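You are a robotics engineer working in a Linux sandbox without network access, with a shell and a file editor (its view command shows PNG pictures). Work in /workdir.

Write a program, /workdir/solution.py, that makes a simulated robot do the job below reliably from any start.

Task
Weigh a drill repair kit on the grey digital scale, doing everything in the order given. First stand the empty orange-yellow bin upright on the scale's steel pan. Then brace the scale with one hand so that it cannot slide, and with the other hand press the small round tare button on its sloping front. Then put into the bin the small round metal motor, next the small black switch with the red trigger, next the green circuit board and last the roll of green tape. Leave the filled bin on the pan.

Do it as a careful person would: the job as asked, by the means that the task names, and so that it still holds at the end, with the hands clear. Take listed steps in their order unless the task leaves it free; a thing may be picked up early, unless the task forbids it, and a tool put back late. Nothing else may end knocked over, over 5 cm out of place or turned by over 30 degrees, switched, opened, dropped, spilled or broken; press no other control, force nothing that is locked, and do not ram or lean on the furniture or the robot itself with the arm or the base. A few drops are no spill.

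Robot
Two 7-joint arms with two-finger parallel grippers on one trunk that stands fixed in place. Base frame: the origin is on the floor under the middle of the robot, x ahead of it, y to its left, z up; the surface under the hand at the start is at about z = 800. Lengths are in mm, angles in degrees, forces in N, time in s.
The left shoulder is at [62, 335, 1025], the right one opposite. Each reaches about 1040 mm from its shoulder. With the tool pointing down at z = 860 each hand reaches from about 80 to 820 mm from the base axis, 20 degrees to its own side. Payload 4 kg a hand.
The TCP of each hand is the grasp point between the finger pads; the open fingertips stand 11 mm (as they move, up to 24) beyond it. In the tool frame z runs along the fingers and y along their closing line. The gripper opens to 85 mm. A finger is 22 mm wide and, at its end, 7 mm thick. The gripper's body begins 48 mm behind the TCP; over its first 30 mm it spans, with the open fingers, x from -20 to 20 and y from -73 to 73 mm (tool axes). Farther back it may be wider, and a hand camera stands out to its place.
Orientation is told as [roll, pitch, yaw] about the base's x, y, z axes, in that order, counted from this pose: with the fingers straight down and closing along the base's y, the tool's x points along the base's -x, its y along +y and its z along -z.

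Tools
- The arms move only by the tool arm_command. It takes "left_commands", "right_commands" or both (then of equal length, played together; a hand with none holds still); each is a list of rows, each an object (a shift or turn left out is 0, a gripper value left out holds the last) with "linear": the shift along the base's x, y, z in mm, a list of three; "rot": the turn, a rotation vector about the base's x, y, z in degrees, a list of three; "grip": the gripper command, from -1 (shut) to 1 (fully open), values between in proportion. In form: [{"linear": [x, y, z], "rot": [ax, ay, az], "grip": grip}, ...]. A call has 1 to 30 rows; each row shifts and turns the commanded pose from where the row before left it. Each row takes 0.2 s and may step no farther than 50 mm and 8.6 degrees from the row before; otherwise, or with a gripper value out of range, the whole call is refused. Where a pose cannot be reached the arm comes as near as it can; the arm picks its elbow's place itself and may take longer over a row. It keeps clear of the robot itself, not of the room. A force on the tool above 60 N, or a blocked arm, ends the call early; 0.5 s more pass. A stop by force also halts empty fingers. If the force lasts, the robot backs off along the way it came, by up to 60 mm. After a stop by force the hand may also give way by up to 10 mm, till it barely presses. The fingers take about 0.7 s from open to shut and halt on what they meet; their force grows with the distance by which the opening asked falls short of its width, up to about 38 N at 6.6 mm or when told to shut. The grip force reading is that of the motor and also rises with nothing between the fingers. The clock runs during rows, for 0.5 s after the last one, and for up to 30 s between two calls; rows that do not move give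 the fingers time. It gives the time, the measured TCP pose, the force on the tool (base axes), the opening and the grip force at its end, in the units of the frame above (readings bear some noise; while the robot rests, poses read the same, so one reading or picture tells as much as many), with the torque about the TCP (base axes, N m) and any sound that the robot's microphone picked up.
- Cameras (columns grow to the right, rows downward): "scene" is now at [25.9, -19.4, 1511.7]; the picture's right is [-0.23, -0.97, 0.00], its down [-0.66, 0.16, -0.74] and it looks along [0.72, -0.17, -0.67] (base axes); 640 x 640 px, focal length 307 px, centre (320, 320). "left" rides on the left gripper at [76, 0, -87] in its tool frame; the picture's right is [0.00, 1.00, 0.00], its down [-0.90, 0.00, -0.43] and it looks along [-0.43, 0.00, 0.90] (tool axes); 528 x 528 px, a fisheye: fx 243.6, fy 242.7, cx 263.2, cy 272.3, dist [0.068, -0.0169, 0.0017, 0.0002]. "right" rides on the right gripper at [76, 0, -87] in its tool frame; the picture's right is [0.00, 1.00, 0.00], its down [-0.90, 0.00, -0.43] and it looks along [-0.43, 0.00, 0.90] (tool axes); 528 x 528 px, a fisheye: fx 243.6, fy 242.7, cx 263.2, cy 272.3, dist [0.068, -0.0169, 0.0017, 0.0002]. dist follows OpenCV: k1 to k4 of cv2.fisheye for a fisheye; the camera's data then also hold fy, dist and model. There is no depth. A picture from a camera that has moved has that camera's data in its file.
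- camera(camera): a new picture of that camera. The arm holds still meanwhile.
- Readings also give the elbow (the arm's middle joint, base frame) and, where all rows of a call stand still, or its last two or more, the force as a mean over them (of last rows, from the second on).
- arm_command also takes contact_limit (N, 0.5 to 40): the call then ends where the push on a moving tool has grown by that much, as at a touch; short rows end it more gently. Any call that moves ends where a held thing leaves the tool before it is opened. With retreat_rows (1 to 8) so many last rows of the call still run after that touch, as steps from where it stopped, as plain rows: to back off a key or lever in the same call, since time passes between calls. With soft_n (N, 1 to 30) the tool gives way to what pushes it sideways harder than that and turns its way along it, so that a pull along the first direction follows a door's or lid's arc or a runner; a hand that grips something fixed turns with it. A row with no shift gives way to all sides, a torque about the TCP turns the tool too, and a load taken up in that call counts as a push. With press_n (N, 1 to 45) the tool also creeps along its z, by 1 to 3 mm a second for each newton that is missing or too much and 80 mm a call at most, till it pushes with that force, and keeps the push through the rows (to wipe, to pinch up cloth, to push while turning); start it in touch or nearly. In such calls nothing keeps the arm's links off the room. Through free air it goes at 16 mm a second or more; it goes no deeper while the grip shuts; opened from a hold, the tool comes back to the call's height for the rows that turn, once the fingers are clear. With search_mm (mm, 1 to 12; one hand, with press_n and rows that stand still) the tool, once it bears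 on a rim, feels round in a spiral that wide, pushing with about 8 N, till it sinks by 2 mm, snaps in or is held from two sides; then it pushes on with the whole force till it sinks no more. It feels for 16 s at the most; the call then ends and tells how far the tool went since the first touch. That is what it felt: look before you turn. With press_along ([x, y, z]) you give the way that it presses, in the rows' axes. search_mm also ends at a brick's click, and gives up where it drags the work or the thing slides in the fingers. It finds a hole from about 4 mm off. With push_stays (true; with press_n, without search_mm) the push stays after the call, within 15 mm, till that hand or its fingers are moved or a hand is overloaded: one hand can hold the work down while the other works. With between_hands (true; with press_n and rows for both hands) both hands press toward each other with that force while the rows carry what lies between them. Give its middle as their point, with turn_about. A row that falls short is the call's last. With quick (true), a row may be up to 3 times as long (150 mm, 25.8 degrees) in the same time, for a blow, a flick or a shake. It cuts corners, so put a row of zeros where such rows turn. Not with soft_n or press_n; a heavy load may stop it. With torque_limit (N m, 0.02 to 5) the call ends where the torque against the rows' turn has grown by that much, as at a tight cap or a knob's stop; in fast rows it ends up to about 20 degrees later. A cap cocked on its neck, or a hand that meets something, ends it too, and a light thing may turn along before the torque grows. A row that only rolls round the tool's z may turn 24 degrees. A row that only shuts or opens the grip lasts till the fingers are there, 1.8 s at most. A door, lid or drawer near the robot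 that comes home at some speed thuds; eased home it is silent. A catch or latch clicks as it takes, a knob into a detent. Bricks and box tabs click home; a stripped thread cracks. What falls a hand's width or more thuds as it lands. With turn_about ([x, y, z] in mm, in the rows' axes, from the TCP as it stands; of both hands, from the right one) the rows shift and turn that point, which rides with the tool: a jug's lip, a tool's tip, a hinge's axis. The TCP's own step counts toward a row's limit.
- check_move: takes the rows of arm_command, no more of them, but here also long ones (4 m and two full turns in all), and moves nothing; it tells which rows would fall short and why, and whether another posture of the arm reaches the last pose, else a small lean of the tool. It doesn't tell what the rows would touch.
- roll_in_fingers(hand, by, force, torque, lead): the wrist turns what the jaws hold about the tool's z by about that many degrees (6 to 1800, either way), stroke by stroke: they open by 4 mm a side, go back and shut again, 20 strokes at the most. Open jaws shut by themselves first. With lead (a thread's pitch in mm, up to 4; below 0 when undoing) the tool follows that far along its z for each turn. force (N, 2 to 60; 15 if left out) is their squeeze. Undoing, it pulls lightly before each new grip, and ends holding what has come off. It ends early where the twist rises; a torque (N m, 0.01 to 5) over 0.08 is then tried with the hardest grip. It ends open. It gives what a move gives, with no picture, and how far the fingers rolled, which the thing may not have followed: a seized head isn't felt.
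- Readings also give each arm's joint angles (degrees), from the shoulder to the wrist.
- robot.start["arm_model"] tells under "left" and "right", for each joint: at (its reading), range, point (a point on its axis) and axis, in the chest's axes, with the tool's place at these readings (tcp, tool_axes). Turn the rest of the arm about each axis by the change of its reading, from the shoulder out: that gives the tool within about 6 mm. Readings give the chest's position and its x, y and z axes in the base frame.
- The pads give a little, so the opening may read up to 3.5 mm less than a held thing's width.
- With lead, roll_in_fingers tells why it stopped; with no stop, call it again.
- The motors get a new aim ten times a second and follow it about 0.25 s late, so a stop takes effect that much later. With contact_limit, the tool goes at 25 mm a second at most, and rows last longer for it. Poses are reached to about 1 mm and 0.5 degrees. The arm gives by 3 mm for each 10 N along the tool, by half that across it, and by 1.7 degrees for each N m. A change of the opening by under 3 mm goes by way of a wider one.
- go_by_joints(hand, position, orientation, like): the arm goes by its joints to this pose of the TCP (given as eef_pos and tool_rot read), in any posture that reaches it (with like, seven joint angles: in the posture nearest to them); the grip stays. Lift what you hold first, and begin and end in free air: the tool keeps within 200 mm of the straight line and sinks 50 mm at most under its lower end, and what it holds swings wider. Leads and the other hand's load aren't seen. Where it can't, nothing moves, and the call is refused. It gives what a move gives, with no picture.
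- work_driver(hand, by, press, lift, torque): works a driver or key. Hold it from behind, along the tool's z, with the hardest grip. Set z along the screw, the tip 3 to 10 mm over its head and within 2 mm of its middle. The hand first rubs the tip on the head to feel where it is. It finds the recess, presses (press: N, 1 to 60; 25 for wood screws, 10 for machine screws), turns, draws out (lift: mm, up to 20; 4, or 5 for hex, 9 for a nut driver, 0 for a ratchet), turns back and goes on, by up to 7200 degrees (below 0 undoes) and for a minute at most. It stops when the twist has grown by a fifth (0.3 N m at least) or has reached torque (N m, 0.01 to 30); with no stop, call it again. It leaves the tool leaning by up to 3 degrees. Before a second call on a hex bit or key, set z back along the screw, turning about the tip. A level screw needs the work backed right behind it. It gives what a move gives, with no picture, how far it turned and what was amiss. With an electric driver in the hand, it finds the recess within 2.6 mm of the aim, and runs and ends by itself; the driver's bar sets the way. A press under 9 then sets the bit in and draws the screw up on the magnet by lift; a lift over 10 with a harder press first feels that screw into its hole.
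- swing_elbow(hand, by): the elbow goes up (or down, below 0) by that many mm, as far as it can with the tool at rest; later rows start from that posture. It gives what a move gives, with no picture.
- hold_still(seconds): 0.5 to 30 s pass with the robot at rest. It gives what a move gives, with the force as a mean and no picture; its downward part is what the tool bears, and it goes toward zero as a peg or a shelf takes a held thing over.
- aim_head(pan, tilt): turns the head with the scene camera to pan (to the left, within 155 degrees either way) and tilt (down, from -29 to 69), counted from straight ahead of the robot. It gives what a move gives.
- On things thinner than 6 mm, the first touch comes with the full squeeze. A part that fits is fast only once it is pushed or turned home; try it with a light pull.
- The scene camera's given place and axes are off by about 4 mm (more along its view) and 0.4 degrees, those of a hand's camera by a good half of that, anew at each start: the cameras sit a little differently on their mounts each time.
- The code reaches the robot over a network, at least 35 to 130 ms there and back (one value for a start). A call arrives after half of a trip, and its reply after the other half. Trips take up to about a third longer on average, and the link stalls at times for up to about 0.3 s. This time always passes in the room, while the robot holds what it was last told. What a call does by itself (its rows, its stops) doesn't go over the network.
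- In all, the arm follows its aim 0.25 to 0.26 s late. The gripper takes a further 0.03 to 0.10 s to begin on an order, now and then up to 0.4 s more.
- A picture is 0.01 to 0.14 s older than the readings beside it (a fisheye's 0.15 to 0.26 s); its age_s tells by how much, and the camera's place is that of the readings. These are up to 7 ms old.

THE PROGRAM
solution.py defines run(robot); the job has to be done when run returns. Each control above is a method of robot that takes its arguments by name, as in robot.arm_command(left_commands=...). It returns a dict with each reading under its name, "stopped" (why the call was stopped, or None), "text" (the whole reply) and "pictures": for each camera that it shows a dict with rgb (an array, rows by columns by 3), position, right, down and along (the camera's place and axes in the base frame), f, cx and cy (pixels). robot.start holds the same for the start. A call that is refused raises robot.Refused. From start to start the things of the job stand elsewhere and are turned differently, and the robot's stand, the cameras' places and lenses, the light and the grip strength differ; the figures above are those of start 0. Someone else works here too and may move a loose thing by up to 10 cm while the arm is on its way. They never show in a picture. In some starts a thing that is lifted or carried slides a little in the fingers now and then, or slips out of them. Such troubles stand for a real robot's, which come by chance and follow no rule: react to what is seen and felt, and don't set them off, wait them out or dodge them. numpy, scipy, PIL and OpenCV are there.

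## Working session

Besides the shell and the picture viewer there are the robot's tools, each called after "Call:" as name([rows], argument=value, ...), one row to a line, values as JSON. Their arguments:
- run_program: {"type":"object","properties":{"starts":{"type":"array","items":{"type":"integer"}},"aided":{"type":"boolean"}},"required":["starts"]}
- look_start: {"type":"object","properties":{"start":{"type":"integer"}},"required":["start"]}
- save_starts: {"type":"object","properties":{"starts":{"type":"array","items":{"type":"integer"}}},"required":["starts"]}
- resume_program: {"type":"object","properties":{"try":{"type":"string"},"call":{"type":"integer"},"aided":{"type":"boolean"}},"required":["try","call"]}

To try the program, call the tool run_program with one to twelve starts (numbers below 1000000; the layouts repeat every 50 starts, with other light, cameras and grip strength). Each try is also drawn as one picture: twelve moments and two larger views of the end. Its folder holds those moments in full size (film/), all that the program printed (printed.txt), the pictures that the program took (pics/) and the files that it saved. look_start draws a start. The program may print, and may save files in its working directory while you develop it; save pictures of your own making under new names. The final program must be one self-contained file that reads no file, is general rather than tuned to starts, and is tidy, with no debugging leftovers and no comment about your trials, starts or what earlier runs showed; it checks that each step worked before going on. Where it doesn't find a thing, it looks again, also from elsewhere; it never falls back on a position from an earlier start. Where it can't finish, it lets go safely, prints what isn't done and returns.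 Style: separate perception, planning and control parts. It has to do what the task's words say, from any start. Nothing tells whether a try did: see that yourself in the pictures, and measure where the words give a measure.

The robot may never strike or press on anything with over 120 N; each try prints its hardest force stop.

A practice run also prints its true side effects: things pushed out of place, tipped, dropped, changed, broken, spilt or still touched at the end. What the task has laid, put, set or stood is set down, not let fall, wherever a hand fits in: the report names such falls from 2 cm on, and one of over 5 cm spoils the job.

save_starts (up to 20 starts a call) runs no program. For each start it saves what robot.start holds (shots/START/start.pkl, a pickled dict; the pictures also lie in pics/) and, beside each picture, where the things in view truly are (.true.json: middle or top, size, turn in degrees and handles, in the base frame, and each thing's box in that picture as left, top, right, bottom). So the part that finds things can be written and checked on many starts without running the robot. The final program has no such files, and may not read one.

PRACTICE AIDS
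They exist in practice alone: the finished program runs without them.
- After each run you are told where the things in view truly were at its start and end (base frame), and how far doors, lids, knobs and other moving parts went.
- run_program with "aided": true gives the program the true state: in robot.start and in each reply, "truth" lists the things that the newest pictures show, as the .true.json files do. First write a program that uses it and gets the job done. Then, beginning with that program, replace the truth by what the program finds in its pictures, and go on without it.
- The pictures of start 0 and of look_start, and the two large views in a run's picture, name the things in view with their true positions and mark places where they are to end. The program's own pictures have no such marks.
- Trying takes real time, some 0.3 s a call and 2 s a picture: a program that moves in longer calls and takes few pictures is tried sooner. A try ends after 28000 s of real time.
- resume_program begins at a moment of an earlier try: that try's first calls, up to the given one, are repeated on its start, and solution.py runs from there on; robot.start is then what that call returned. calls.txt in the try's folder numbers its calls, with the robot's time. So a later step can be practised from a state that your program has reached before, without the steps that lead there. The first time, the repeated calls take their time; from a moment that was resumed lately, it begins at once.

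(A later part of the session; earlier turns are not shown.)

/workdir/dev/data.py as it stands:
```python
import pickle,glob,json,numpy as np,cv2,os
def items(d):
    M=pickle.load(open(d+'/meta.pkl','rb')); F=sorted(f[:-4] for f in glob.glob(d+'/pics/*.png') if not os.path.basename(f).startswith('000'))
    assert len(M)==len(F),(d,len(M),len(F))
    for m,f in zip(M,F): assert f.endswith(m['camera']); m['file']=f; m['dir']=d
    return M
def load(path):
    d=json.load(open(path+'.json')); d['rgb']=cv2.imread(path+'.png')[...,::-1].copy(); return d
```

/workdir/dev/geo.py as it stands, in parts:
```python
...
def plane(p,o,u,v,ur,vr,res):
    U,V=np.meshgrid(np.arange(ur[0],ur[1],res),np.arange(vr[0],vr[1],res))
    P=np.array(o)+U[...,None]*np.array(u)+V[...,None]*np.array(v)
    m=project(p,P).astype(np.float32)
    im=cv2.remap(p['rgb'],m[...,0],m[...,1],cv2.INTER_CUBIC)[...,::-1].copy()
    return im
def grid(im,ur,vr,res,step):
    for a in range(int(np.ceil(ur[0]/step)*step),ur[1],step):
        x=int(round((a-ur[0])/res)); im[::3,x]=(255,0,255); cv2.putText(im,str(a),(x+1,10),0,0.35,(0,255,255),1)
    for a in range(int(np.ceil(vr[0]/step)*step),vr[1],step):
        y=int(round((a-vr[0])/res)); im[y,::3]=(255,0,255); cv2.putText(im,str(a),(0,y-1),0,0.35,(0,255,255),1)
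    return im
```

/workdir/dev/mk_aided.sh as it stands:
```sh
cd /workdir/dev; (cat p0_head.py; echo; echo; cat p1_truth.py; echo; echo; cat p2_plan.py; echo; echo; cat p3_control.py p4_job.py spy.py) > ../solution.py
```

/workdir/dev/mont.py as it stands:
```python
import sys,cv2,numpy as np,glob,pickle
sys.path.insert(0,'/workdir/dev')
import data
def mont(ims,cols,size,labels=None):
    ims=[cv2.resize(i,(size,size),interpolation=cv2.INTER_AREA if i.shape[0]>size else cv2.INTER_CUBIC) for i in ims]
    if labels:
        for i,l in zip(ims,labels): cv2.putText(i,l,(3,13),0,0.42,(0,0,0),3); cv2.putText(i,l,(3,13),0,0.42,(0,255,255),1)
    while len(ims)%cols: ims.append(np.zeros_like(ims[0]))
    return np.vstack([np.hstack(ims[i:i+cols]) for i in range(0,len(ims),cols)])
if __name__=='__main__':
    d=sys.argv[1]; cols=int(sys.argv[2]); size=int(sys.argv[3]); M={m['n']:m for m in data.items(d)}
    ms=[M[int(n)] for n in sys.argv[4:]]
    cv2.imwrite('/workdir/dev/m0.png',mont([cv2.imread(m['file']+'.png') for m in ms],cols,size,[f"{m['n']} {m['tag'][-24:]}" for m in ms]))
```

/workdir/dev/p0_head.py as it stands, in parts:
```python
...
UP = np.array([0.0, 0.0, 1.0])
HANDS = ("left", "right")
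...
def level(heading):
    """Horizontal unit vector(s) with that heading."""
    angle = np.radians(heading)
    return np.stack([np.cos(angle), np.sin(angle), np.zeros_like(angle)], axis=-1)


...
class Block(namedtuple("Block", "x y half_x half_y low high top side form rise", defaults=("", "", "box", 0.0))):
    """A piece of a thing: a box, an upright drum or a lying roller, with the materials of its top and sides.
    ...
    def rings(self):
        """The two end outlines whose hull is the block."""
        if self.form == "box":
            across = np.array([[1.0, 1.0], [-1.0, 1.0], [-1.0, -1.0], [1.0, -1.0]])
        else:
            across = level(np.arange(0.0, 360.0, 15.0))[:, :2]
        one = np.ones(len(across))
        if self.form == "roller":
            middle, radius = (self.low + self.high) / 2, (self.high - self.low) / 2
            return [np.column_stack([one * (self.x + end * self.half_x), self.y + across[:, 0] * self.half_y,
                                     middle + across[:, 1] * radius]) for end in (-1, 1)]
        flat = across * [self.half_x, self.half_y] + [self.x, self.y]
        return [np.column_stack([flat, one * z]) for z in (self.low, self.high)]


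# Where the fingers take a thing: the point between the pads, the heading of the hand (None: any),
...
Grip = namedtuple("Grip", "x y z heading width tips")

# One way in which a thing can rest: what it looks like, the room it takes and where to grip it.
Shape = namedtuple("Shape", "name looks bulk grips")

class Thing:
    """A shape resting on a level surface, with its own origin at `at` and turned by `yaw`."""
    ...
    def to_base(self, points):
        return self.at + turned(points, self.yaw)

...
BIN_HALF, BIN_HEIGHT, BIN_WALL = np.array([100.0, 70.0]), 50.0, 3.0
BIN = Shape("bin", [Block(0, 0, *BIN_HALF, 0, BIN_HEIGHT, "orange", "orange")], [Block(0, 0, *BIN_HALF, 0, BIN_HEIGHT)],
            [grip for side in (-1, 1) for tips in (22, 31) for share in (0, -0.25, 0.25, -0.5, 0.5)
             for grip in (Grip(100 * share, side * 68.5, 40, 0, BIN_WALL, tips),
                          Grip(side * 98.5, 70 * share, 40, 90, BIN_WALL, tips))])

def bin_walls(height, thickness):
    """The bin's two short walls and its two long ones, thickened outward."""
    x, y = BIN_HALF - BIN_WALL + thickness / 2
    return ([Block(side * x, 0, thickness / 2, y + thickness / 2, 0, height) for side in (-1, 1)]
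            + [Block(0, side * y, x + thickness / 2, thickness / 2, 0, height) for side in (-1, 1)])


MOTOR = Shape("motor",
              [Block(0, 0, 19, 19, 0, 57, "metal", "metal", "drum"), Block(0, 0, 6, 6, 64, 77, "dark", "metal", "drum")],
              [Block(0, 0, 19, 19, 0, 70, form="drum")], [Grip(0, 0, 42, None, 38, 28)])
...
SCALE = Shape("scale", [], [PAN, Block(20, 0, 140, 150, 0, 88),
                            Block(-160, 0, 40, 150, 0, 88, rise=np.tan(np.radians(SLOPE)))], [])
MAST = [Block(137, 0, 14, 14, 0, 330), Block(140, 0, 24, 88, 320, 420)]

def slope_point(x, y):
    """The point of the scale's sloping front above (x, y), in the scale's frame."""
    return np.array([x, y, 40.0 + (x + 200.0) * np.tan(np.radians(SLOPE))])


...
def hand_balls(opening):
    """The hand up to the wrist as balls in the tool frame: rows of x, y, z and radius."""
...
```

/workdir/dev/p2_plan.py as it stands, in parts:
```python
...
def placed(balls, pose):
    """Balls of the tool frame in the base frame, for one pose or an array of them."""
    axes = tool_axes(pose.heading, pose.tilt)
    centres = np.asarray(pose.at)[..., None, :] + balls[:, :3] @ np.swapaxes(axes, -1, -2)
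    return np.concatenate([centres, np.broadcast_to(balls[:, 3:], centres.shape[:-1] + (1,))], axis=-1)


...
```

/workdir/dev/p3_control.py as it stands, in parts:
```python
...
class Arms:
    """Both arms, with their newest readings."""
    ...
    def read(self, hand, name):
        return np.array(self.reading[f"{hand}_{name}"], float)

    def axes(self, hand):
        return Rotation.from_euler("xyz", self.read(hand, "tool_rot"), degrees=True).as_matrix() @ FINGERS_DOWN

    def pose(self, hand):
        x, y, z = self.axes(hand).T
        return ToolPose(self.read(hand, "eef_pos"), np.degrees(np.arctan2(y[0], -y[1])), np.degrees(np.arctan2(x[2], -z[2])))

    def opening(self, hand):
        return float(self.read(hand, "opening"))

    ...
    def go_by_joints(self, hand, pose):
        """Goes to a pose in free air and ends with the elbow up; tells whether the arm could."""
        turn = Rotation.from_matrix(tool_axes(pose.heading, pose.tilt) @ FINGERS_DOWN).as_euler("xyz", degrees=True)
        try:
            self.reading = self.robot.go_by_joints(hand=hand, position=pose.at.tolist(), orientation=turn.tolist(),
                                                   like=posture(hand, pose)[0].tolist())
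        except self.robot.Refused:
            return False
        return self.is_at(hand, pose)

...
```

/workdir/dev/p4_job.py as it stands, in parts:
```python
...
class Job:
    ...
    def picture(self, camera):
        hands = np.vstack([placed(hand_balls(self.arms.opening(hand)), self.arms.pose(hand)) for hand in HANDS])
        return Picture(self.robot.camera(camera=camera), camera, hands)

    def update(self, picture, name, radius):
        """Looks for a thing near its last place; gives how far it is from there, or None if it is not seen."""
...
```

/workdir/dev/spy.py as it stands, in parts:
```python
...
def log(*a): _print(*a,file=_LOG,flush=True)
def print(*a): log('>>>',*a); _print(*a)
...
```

View /workdir/dev/m0.png

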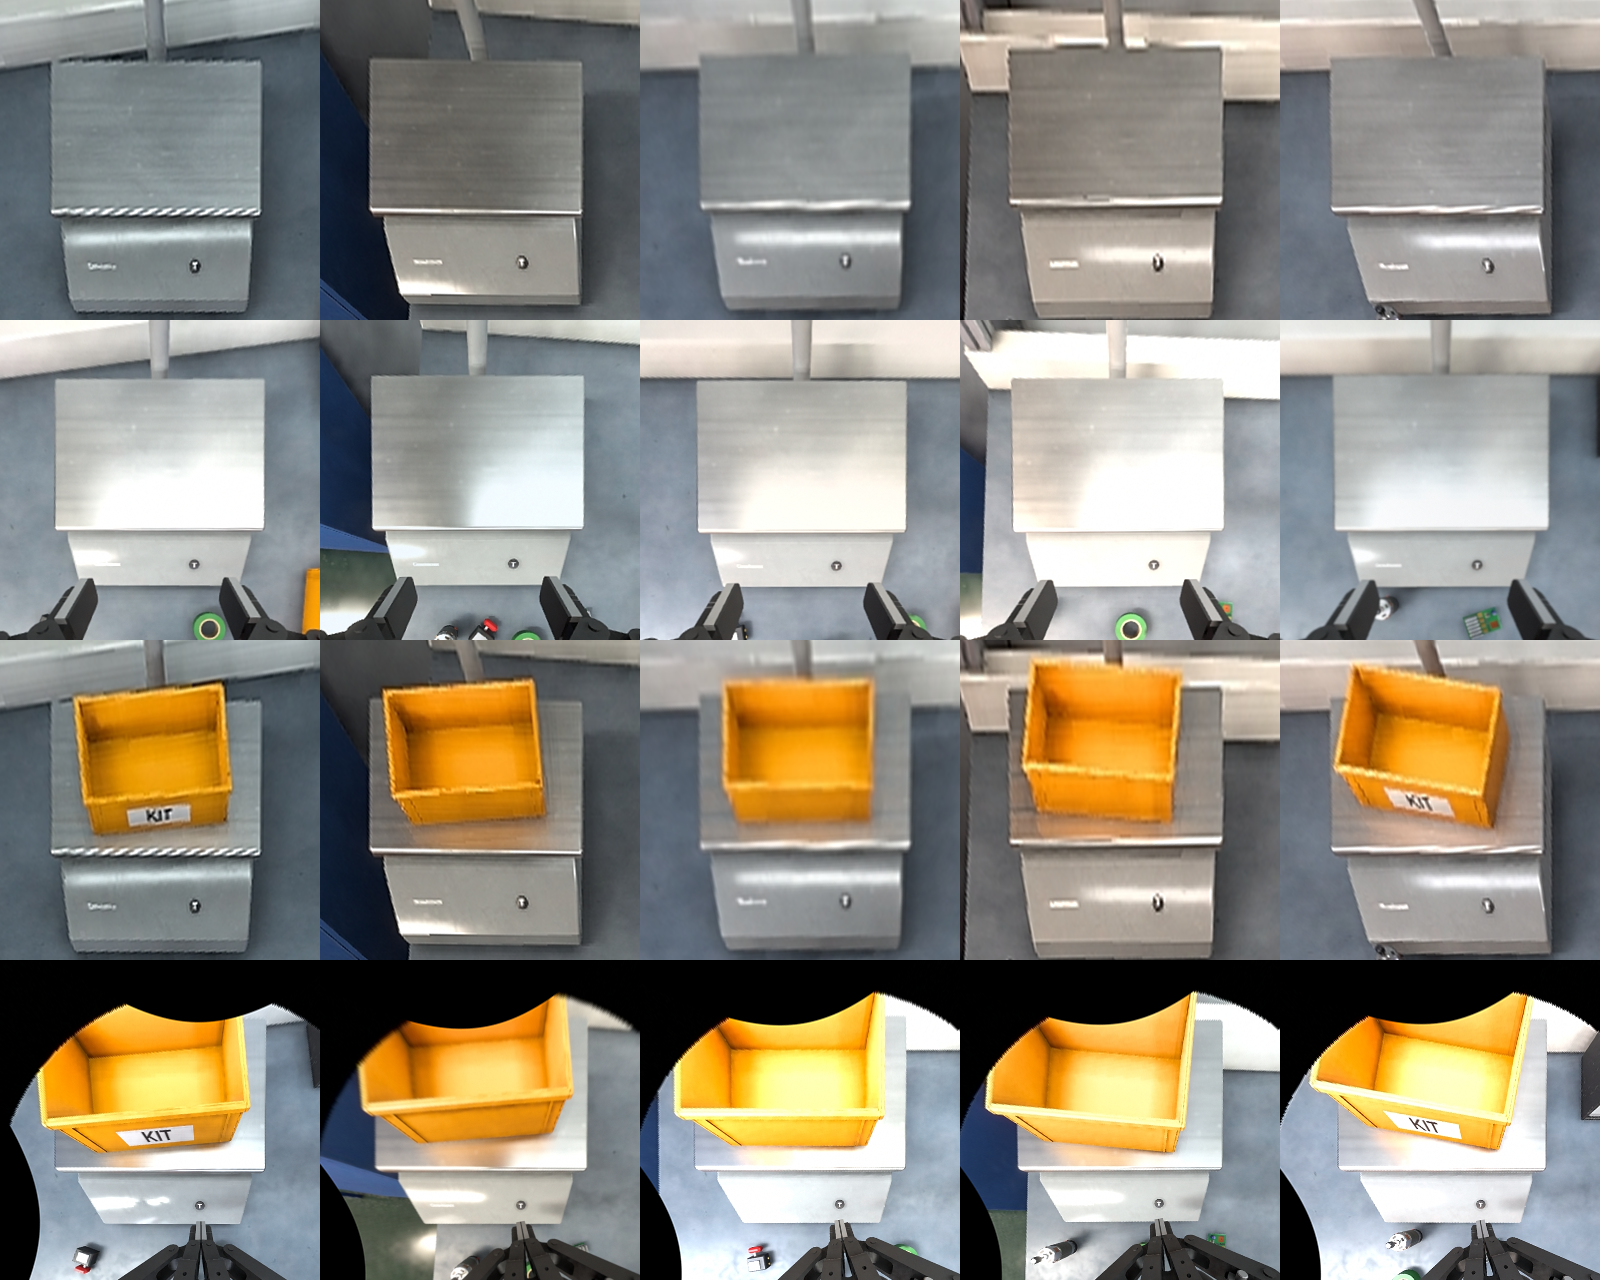

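```bash
cd /workdir/dev && python3 - <<'EOF'
s=open('p0_head.py').read()
s=s.replace('''        flat = across * [self.half_x, self.half_y] + [self.x, self.y]
        return [np.column_stack([flat, one * z]) for z in (self.low, self.high)]
''','''        flat = across * [self.half_x, self.half_y] + [self.x, self.y]
        top = self.high + self.rise * self.half_x * (across[:, 0] - 1)
        return [np.column_stack([flat, z]) for z in (np.minimum(self.low, top), top)]
''')
s=s.replace('''# One way in which a thing can rest: what it looks like, the room it takes and where to grip it.
Shape = namedtuple("Shape", "name looks bulk grips")''','''# One way in which a thing can rest: the height of its main face, what it looks like (from the bottom up),
# the turn after which it looks the same again (0: any), the room it takes and where to grip it.
Shape = namedtuple("Shape", "name face looks period bulk grips")''')
a=s.index('BIN = Shape('); b=s.index('def bin_walls')
s=s[:a]+'''BIN = Shape("bin", BIN_HEIGHT,
            [Block(0, 0, *BIN_HALF, 0, 46, "orange", "orange"), Block(0, 0, *BIN_HALF + 2, 46, BIN_HEIGHT, "orange", "orange")],
            180, [Block(0, 0, *BIN_HALF, 0, BIN_HEIGHT)],
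            [grip for side in (-1, 1) for tips in (22, 31) for share in (0, -0.25, 0.25, -0.5, 0.5)
             for grip in (Grip(100 * share, side * 68.5, 40, 0, BIN_WALL, tips),
                          Grip(side * 98.5, 70 * share, 40, 90, BIN_WALL, tips))])


'''+s[b:]
a=s.index('MOTOR = Shape('); b=s.index('def slope_point')
s=s[:a]+'''MOTOR = Shape("motor", 57,
              [Block(0, 0, 19, 19, 0, 57, "metal", "steel", "drum"), Block(0, 0, 6, 6, 64, 77, "iron", "iron", "drum")],
              0, [Block(0, 0, 19, 19, 0, 70, form="drum")], [Grip(0, 0, 42, None, 38, 28)])
SWITCH = Shape("switch", 18,
               [Block(32, -2, 6.5, 14, 2, 16, "red", "red"), Block(0, 1, 17, 20, 0, 18, "dark", "dark"),
                Block(-1.5, -1.5, 11, 12.5, 18, 18, "label", "label")],
               360, [Block(11, 1, 28, 22, 0, 18)], [Grip(0, 1, 12, 0, 41, tips) for tips in (4, 8)])
BOARD = Shape("board", 6,
              [Block(0, 0, 35, 23, 0, 2, "green", "green"), Block(0, 0, 4.5, 20, 2, 4, "gold", "gold"),
               Block(22, -11, 8, 7, 2, 4, "gold", "gold"), Block(-21, 0, 13, 20, 2, 18, "fins", "fins")],
              360, [Block(0, 0, 35, 23, 0, 18)], [Grip(-20, 0, 12, 0, 40, 6)])
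TAPE = Shape("tape", 19,
             [Block(0, 0, 31, 31, 0, 19, "green", "green", "drum"), Block(0, 0, 21, 21, 19, 19, "gold", "gold", "drum"),
              Block(0, 0, 17.5, 17.5, 19, 19, "hole", "hole", "drum")],
             0, [Block(0, 0, 31, 31, 0, 19, form="drum")], [Grip(0, 0, 12, None, 62, tips) for tips in (4, 8)])
PARTS = {"motor": [MOTOR], "switch": [SWITCH], "board": [BOARD], "tape": [TAPE]}

# The scale's own frame lies on the table under the pan's middle; x points to its back, y to its left.
PAN_HALF, PAN_HEIGHT = np.array([114.0, 158.0]), 105.0
SLOPE = np.radians(31.0)
BUTTON = np.array([-165.0, -60.0, 66.0])
BUTTON_AXIS = np.array([np.sin(SLOPE), 0.0, -np.cos(SLOPE)])
DIGITS = np.array([120.0, 0.0, 381.0])
HOUSING = [Block(20, 0, 140, 150, 12, 88, "paint", "shade"), Block(-160, 0, 40, 150, 12, 88, "paint", "shade", rise=np.tan(SLOPE))]
PAN = Block(0, 0, *PAN_HALF, 98, PAN_HEIGHT, "pan", "pan")
MAST = [Block(137, 0, 13, 13, 88, 330, "paint", "paint", "drum"), Block(140, 0, 24, 88, 320, 420)]
SCALE = Shape("scale", PAN_HEIGHT, HOUSING + [MAST[0]._replace(high=150), PAN], 360, [PAN] + HOUSING, [])
KEY = Shape("button", BUTTON[2], [Block(0, 0, 8, 8.5, 68, 71, "iron", "iron", "drum", np.tan(SLOPE))], 360, [], [])


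'''+s[b:]
s=s.replace("np.tan(np.radians(SLOPE))","np.tan(SLOPE)")
open('p0_head.py','w').write(s)
EOF
cat > p1_see.py <<'EOF'
# =====================================================================================
# Perception: each thing is drawn as the camera would see it and compared with the picture
# =====================================================================================

# Rough colours of the materials, which only serve to draw the edges that are expected between them.
COLOURS = {"bench": (110, 110, 110), "orange": (240, 150, 30), "green": (50, 150, 70), "red": (210, 40, 40),
           "gold": (210, 180, 110), "dark": (35, 35, 35), "label": (170, 170, 170), "fins": (170, 170, 170),
           "hole": (50, 50, 50), "metal": (190, 190, 190), "steel": (70, 70, 70), "iron": (60, 60, 60),
           "paint": (170, 170, 170), "shade": (150, 150, 150), "pan": (250, 250, 250)}
MATERIALS = list(COLOURS)


def ramp(value, start, end):
    return np.clip((value - start) / (end - start), 0.0, 1.0).astype(np.float32)


def blurred(image, sigma):
    return cv2.GaussianBlur(image, (0, 0), sigma)


class Picture:
    """One picture with its camera, and the pixels of it that neither the lens's rim nor a hand hides."""

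    def __init__(self, data, hands):
        self.rgb, self.eye = np.ascontiguousarray(data["rgb"], np.uint8), np.array(data["position"], float)
        self.axes = np.array([data["right"], data["down"], data["along"]], float)
        self.focal, self.centre = np.array([data["f"], data.get("fy", data["f"])]), np.array([data["cx"], data["cy"]])
        self.dist = data.get("dist")
        self.clear = np.full(self.rgb.shape[:2], 255, np.uint8)
        if self.dist is not None:
            rows, columns = np.indices(self.clear.shape)
            self.clear[np.hypot(columns - self.centre[0], rows - self.centre[1]) > 1.13 * self.focal[0]] = 0
        ranges = np.linalg.norm(hands[:, :3] - self.eye, axis=1)
        ahead = (hands[:, :3] - self.eye) @ self.axes[2] > 0.3 * ranges
        for pixel, radius in zip(self.project(hands[ahead, :3]), (self.focal[0] * (hands[:, 3] + 1.5) / ranges)[ahead]):
            cv2.circle(self.clear, pixel.round().astype(int).tolist(), int(radius + 1), 0, -1)
        self.clear = cv2.morphologyEx(self.clear, cv2.MORPH_OPEN, np.ones((11, 11), np.uint8))

    def project(self, points):
        seen = (points - self.eye) @ self.axes.T
        off_axis = np.hypot(seen[..., 0], seen[..., 1]) + 1e-9
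        angle = np.arctan2(off_axis, seen[..., 2])
        if self.dist is None:
            spread = np.tan(np.minimum(angle, 1.5))
        else:
            spread = angle * np.polyval([*self.dist[::-1], 1.0], angle ** 2)
        return seen[..., :2] * (spread / off_axis)[..., None] * self.focal + self.centre

    def cast(self, points, height):
        """Where the lines of sight through the points meet a level plane."""
        sight = np.asarray(points) - self.eye
        return self.eye + sight * (height - self.eye[2]) / np.minimum(sight[..., 2:], -1.0)

    def pixel_size(self, point):
        return np.linalg.norm(point - self.eye) / self.focal[0]

    def from_above(self, middle, half, grain):
        """The picture laid flat on the level plane through `middle` (rows along x), and how far each cell is seen."""
        steps = grain * np.arange(-int(half / grain), int(half / grain) + 1)
        points = middle + np.stack(np.broadcast_arrays(steps[:, None], steps, 0.0), axis=-1)
        pixels = self.project(points).astype(np.float32)
        coarser = grain / self.pixel_size(middle)
        rgb = cv2.remap(blurred(self.rgb, 0.4 * coarser) if coarser > 1.3 else self.rgb, pixels, None, cv2.INTER_LINEAR)
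        return rgb.astype(np.float32), cv2.remap(self.clear, pixels, None, cv2.INTER_NEAREST).astype(np.float32) / 255

    def bench_colour(self, middle, half):
        """The usual grey around a place, which gives the picture's brightness and colour cast there."""
        rgb, seen = self.from_above(middle, half, half / 30)
        greys = rgb[(seen > 0) & (np.ptp(rgb, axis=2) < 0.4 * rgb.max(axis=2))]
        if len(greys) < 50:
            return np.full(3, 110.0, np.float32)
        order = np.argsort(greys.sum(axis=1))
        return greys[order[len(order) // 2:3 * len(order) // 4]].mean(axis=0)


def edge_field(rgb, softness):
    """Edges as two maps, the cosine and sine of twice their direction, and their steepness."""
    shades = blurred(np.log(rgb + 40.0), softness)
    dx, dy = (cv2.Sobel(shades, cv2.CV_32F, *order, scale=softness / 8) for order in ((1, 0), (0, 1)))
    xx, yy, xy = (dx * dx).mean(axis=2), (dy * dy).mean(axis=2), (dx * dy).mean(axis=2)
    power = xx + yy
    return np.dstack([xx - yy, 2 * xy]) / (0.5 * power + blurred(power, 2.5 * softness) + 0.012 ** 2)[..., None], np.sqrt(power)


def material_maps(rgb, bench, steepness, softness):
    """For each material, how much each cell looks like it, from 0 to 1."""
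    red, green, blue = np.moveaxis(rgb * (bench.mean() / bench) ** 0.7, 2, 0)
    light, floor = (red + green + blue) / (3 * bench.mean()), 0.25 * bench.mean()
    maps = {"green": ramp((green - np.maximum(red, blue)) / (green + floor), 0.03, 0.15),
            "red": ramp((red - green - 2 * np.maximum(green - blue, 0)) / (red + floor), 0.1, 0.3),
            "gold": ramp((np.minimum(red, green) - blue) / (red + floor), 0.06, 0.18) * ramp(red / (green + 1), 0.75, 0.95)}
    maps["orange"] = ramp((np.minimum(red, 2 * green) - blue) / (red + floor), 0.25, 0.45) * (1 - maps["red"]) * ramp(red / (green + 1), 0.9, 1.0)
    grey = 1 - np.maximum.reduce([maps["green"], maps["red"], maps["orange"]])
    busy = ramp(blurred(steepness, 2.5 * softness), 0.012, 0.04)
    unlike_bench = np.maximum(busy, ramp(np.abs(np.log(light + 0.01)), 0.15, 0.5))
    maps.update(dark=grey * ramp(light, 0.9, 0.6), label=grey * ramp(light, 0.5, 0.9), fins=grey * unlike_bench,
                hole=1 - maps["green"], metal=grey * unlike_bench, steel=unlike_bench,
                iron=grey * ramp(rgb.mean(axis=2) / (blurred(rgb.mean(axis=2), 4 * softness + 2) + 1), 1.15, 0.85))
    maps["bench"] = np.maximum(grey * ramp(light, 0.35, 0.6) * ramp(steepness, 0.06, 0.02), maps["orange"])
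    return maps


def draw(picture, thing, half, grain):
    """The thing as it would look in a flat view about its own place: a map of materials and one of colours."""
    count, height = int(half / grain), thing.at[2] + thing.shape.face
    labels = np.zeros((2 * count + 1, 2 * count + 1), np.uint8)
    colours = np.full(labels.shape + (3,), COLOURS["bench"], np.uint8)
    for block in thing.shape.looks:
        cells = (picture.cast(thing.to_base(np.vstack(block.rings())), height) - thing.at)[:, 1::-1] / grain + count
        cells = np.clip(16 * cells, -1e6, 1e6).round().astype(np.int32)
        faces = [(cells, block.side)] + ([] if block.form == "roller" else [(cells[len(cells) // 2:], block.top)])
        for corners, material in faces:
            hull = cv2.convexHull(corners)
            cv2.fillConvexPoly(labels, hull, MATERIALS.index(material), cv2.LINE_8, 4)
            cv2.fillConvexPoly(colours, hull, COLOURS[material], cv2.LINE_8, 4)
    return labels, colours.astype(np.float32)


def match(picture, guess, reach, turns, grain, bench, detail=None):
    """The best fit of a shape within `reach` of a guess, turned from it by one of `turns`, with its score."""
    shape = guess.shape
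    middle = guess.at + shape.face * UP
    outline = picture.cast(guess.to_base(np.vstack([ring for block in shape.looks for ring in block.rings()])), middle[2])
    softness = max(0.8, 0.6 * picture.pixel_size(middle) / grain)
    margin = int(2 * softness + 5 / grain) + 1
    half = min(np.linalg.norm(outline - middle, axis=1).max(), 330.0) + (margin + 2) * grain
    count = int(reach / grain)
    rgb, seen = picture.from_above(middle, (int(half / grain) + count + 0.5) * grain, grain)
    edges, steepness = edge_field(rgb, softness)
    maps = material_maps(rgb, bench, steepness, softness)
    if shape is BIN:
        maps["bench"] = 1 - maps["orange"]
        edges = edge_field(np.dstack([200 * maps["orange"]] * 3), softness)[0] / 2 + edges / 2
    elif shape is SCALE:
        maps, seen = {}, seen * (blurred(maps["orange"], 2) < 0.1)
    seen = cv2.erode(seen, np.ones((3, 3), np.uint8))

    def mean_over(weights, values, doubt):
        total = float(weights.sum())
        return (cv2.matchTemplate(*values, cv2.TM_CCORR) + 0.1 * total * doubt) / (
            cv2.matchTemplate(seen, weights, cv2.TM_CCORR) + 0.1 * total)

    best = None
    for turn in turns:
        labels, colours = draw(picture, Thing(shape, guess.at, guess.yaw + turn), half, grain)
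        lines = edge_field(colours, softness)[0]
        terms = {"edges": mean_over(np.linalg.norm(lines, axis=2), (edges * seen[..., None], lines), 0.0)}
        body = (labels > 0).astype(np.uint8)
        around = cv2.dilate(body, np.ones((2 * margin + 1,) * 2, np.uint8)) - cv2.dilate(body, np.ones((3, 3), np.uint8))
        for index in np.unique(labels):
            if MATERIALS[index] in maps:
                region = ((labels == index) if index else around).astype(np.float32)
                terms[MATERIALS[index]] = mean_over(region, (maps[MATERIALS[index]] * seen, region), 0.2)
        logs = [np.log(np.maximum(term, 0.02)) for term in terms.values()]
        score = np.exp((logs[0] + np.mean(logs[1:] or logs, axis=0)) / 2)
        cell = np.unravel_index(score.argmax(), score.shape)
        if best is None or score[cell] > best.score:
            best = Thing(shape, guess.at + [*grain * (np.array(cell) - count), 0.0], guess.yaw + turn, float(score[cell]))
            best.terms = {k: round(float(v[cell]), 2) for k, v in terms.items()}
    return best


def fit(picture, guess, reach, bench, swing=None):
    """Matches a shape coarsely near a guess, turned up to `swing` either way (None: any way), and then finely."""
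    shape = guess.shape
    size = max(max(block.half_x, block.half_y) for block in shape.looks)
    fine = max(size / 80, 0.6 * picture.pixel_size(guess.at), 0.8)
    coarse = max(fine, size / 28, 2.0)
    step = np.degrees(2.2 * coarse / size) if shape.period else 0.0
    swing = shape.period / 2 if swing is None else swing
    count = int(np.ceil(swing / step)) if step else 0
    found = match(picture, guess, reach, np.linspace(-swing, swing, 2 * count + 1) if count else [0.0], coarse, bench)
    for grain, share in ((coarse, 0.4), (fine, 0.15)):
        found = match(picture, found, 3.5 * grain, step * share * np.arange(-2, 3) if count else [0.0], grain, bench)
    return found


EOF
cat > ev_fit.py <<'EOF'
import sys,glob,time; sys.path.insert(0,'/workdir/dev')
import data
from mont import mont
for f in ['p0_head.py','p1_see.py','p2_plan.py','p3_control.py']: exec(open('/workdir/dev/'+f).read())
N={'motor':'drill motor','switch':'trigger switch','board':'controller board','tape':'insulating tape','bin':'parts bin','scale':'counting scale pan'}
SH={'motor':MOTOR,'switch':SWITCH,'board':BOARD,'tape':TAPE,'bin':BIN,'scale':SCALE}
class R: pass
def pic(m):
    r=R(); r.start=m['reading']; a=Arms(r)
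    return Picture(data.load(m['file']),np.vstack([placed(hand_balls(a.opening(h)),a.pose(h)) for h in HANDS]))
def true(m,name):
    t=[t for t in m['truth'] if t['name']==N[name]]
    if not t: return None
    t=t[0]
    if name=='scale': return Thing(SCALE,[*t['top'][:2],800],t['yaw']+90)
    if t['tilt']>6: return None
    return Thing(SH[name],[*t['centre'][:2],t['foot_top_z'][0]],t['yaw'])
def overlay(p,th,half=None,px=200):
    half=half or 1.5*max(max(b.half_x,b.half_y) for b in th.shape.looks)+15; g=2*half/px
    rgb,seen=p.from_above(th.at+th.shape.face*UP,half,g); lab,_=draw(p,th,half,g)
    im=rgb[...,::-1].astype(np.uint8).copy(); im[seen==0]=im[seen==0]//2+np.array([60,0,60],np.uint8)
    e=(lab!=np.roll(lab,1,0))|(lab!=np.roll(lab,1,1)); e[::2,::2]=0; e[1::2,1::2]=0; im[e]=(255,0,255); return im[::-1,::-1].copy()
def err(a,b):
    per=a.shape.period or 0
    return a.at[:2]-b.at[:2], (0 if not per else (a.yaw-b.yaw+per/2)%per-per/2)
if __name__=='__main__':
    rng=np.random.default_rng(0); ims=[]; labs=[]
    for d in sys.argv[1:]:
        M=data.items(d)
        P=[m for m in M if m['tag']=='put_into_bin/pick']
        cases=[(M[0],n) for n in SH]+[([m for m in M if m['tag']=='stand_bin_on_pan/check_scale'][0],'scale'),([m for m in M if m['tag']=='stand_bin_on_pan/pick'][0],'bin')]
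        for n in PARTS: cases+=[(m,n) for m in P if true(m,n) and np.linalg.norm(true(m,n).at[:2]-m['reading'][m['camera']+'_eef_pos'][:2])<25][:1]
        for m,n in cases:
            p=pic(m); t=true(m,n)
            if t is None: continue
            t0=time.time(); g=Thing(t.shape,t.at+[*rng.uniform(-12,12,2),0],t.yaw+rng.uniform(-10,10))
            f=fit(p,g,20,p.bench_colour(t.at,200),20 if n=='scale' else None); e,a=err(f,t)
            print(d[-8:],m['camera'],n,np.round(e,1),round(a,1),round(f.score,2),f.terms,round(time.time()-t0,2))
            ims.append(overlay(p,f)); labs.append(f'{n} {f.score:.2f}')
    cv2.imwrite('/workdir/dev/m0.png',mont(ims,6,250,labs))
EOF
cd ..; python3 dev/ev_fit.py runs/008_start1[01]
```

```text
_start10 scene motor [-0.7  0.5] 0 0.54 {'edges': 0.34, 'bench': 0.82, 'metal': 0.92, 'steel': 0.93, 'iron': 0.77} 0.09
_start10 scene switch [ 0.4 -0.5] 3.2 0.57 {'edges': 0.4, 'bench': 0.78, 'red': 0.84, 'dark': 0.83, 'label': 0.79} 0.54
_start10 scene board [-1.4 -0.5] 2.0 0.47 {'edges': 0.34, 'bench': 0.67, 'green': 0.35, 'gold': 0.93, 'fins': 0.84} 0.77
_start10 scene tape [ 0.4 -0.4] 0 0.68 {'edges': 0.54, 'bench': 0.78, 'green': 0.92, 'gold': 0.79, 'hole': 0.93} 0.05
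_start10 scene bin [ 1.3 -5.8] 0.5 0.65 {'edges': 0.49, 'bench': 0.8, 'orange': 0.93} 0.68
_start10 scene scale [ 6.7 -0.1] 0.4 0.54 {'edges': 0.54} 0.42
_start10 right scale [2.5 2.1] -0.3 0.55 {'edges': 0.55} 0.34
_start10 right bin [-1.5 -2.1] 0.5 0.59 {'edges': 0.45, 'bench': 0.67, 'orange': 0.91} 0.65
_start10 right motor [-2.  -0.8] 0 0.55 {'edges': 0.38, 'bench': 0.92, 'metal': 0.79, 'steel': 0.75, 'iron': 0.77} 0.04
_start10 right switch [-6.1 -2.3] -0.8 0.52 {'edges': 0.35, 'bench': 0.6, 'red': 0.78, 'dark': 0.77, 'label': 0.92} 0.49
_start10 right board [-2.3 -0.7] -0.8 0.57 {'edges': 0.49, 'bench': 0.6, 'green': 0.76, 'gold': 0.77, 'fins': 0.58} 0.9
_start10 right tape [-1.5 -1.4] 0 0.75 {'edges': 0.65, 'bench': 0.86, 'green': 0.93, 'gold': 0.77, 'hole': 0.93} 0.07
_start11 scene motor [-6.2 -8.5] 0 0.55 {'edges': 0.37, 'bench': 0.7, 'metal': 0.92, 'steel': 0.93, 'iron': 0.73} 0.06
_start11 scene switch [ -5.4 -10.3] -0.4 0.55 {'edges': 0.39, 'bench': 0.72, 'red': 0.91, 'dark': 0.67, 'label': 0.86} 0.55
_start11 scene board [-5.8 -9.9] -5.1 0.51 {'edges': 0.34, 'bench': 0.9, 'green': 0.44, 'gold': 0.89, 'fins': 0.88} 0.66
_start11 scene tape [-6.6 -8.5] 0 0.69 {'edges': 0.54, 'bench': 0.83, 'green': 0.89, 'gold': 0.86, 'hole': 0.93} 0.04
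_start11 scene bin [ -6.3 -12.3] -1.2 0.74 {'edges': 0.59, 'bench': 0.9, 'orange': 0.93} 0.66
_start11 scene scale [ -6.3 -10.1] -0.4 0.52 {'edges': 0.52} 0.42
_start11 left scale [3.4 0.9] -0.3 0.52 {'edges': 0.52} 0.35
_start11 right bin [ 6.  -0.5] 0.0 0.68 {'edges': 0.55, 'bench': 0.79, 'orange': 0.9} 0.68
_start11 left motor [-2.7  1.2] 0 0.45 {'edges': 0.25, 'bench': 0.92, 'metal': 0.77, 'iron': 0.72} 0.04
_start11 left switch [ 1.1 -7.2] 1.5 0.56 {'edges': 0.39, 'bench': 0.66, 'red': 0.81, 'dark': 0.91, 'label': 0.89} 0.55
_start11 left tape [ 2.  -0.2] 0 0.69 {'edges': 0.56, 'bench': 0.91, 'green': 0.92, 'gold': 0.68, 'hole': 0.93} 0.06
```

View /workdir/dev/m0.png

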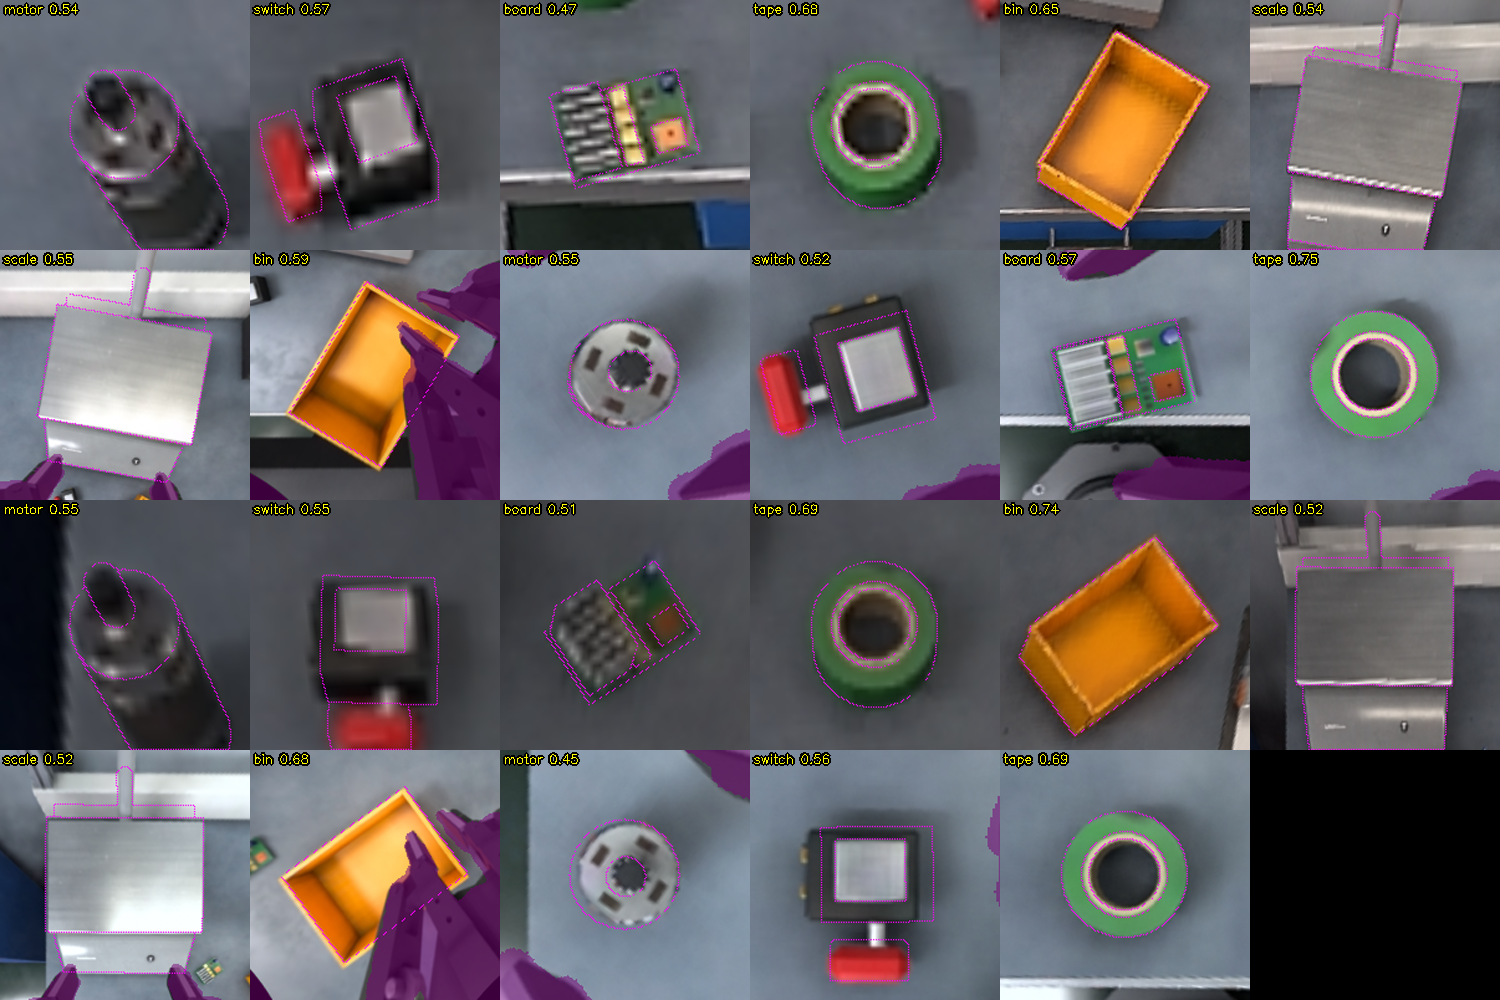

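```bash
cd /workdir && cat > dev/avg.py <<'EOF'
import sys; sys.argv=sys.argv[:1]
src=open('/workdir/dev/ev_fit.py').read().split("if __name__")[0]; exec(src)
import geo
out=[]
def own(m,t,z,ur,vr,res):
    return geo.plane(geo.load(m['file']),t.at+z*UP,level(t.yaw),-level(t.yaw+90),ur,vr,res).astype(np.float32)
for n,z in (('switch',18),('switch',12),('board',2),('board',18),('tape',19),('motor',57)):
    ims=[]
    for d in sorted(glob.glob('runs/00[78]_start*')):
        M=data.items(d); P=[m for m in M if m['tag']=='put_into_bin/pick' and true(m,n) and np.linalg.norm(true(m,n).at[:2]-m['reading'][m['camera']+'_eef_pos'][:2])<25]
        if not P: continue
        m=P[0]; t=true(m,n); e=np.array(data.load(m['file'])['position'])-t.at
        if np.hypot(*e[:2])/e[2]>0.25: continue
        ims.append(own(m,t,z,(-50,50),(-50,50),0.2))
    # align to the first, then shift back by the mean shift
    g=[cv2.cvtColor(i,cv2.COLOR_BGR2GRAY) for i in ims]; sh=[]
    for x in g:
        r=cv2.matchTemplate(x,g[0][50:-50,50:-50],cv2.TM_CCOEFF_NORMED); sh.append(np.array(cv2.minMaxLoc(r)[3])-50.)
    sh=np.array(sh); sh-=sh.mean(0)
    a=np.mean([cv2.warpAffine(i,np.float32([[1,0,-s[0]],[0,1,-s[1]]]),(500,500),borderMode=cv2.BORDER_REPLICATE) for i,s in zip(ims,sh)],0).astype(np.uint8)
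    print(n,len(ims),np.round(sh.std(0)*0.2,1))
    out.append(geo.grid(a,(-50,50),(-50,50),0.2,10))
cv2.imwrite('dev/m0.png',mont(out,3,500))
EOF
python3 dev/avg.py
```

```text
switch 11 [1.4 1.7]
switch 11 [1.9 1.8]
board 4 [1.  0.6]
board 4 [1.9 0.7]
tape 13 [1.3 1.6]
motor 14 [1.1 1.7]
```

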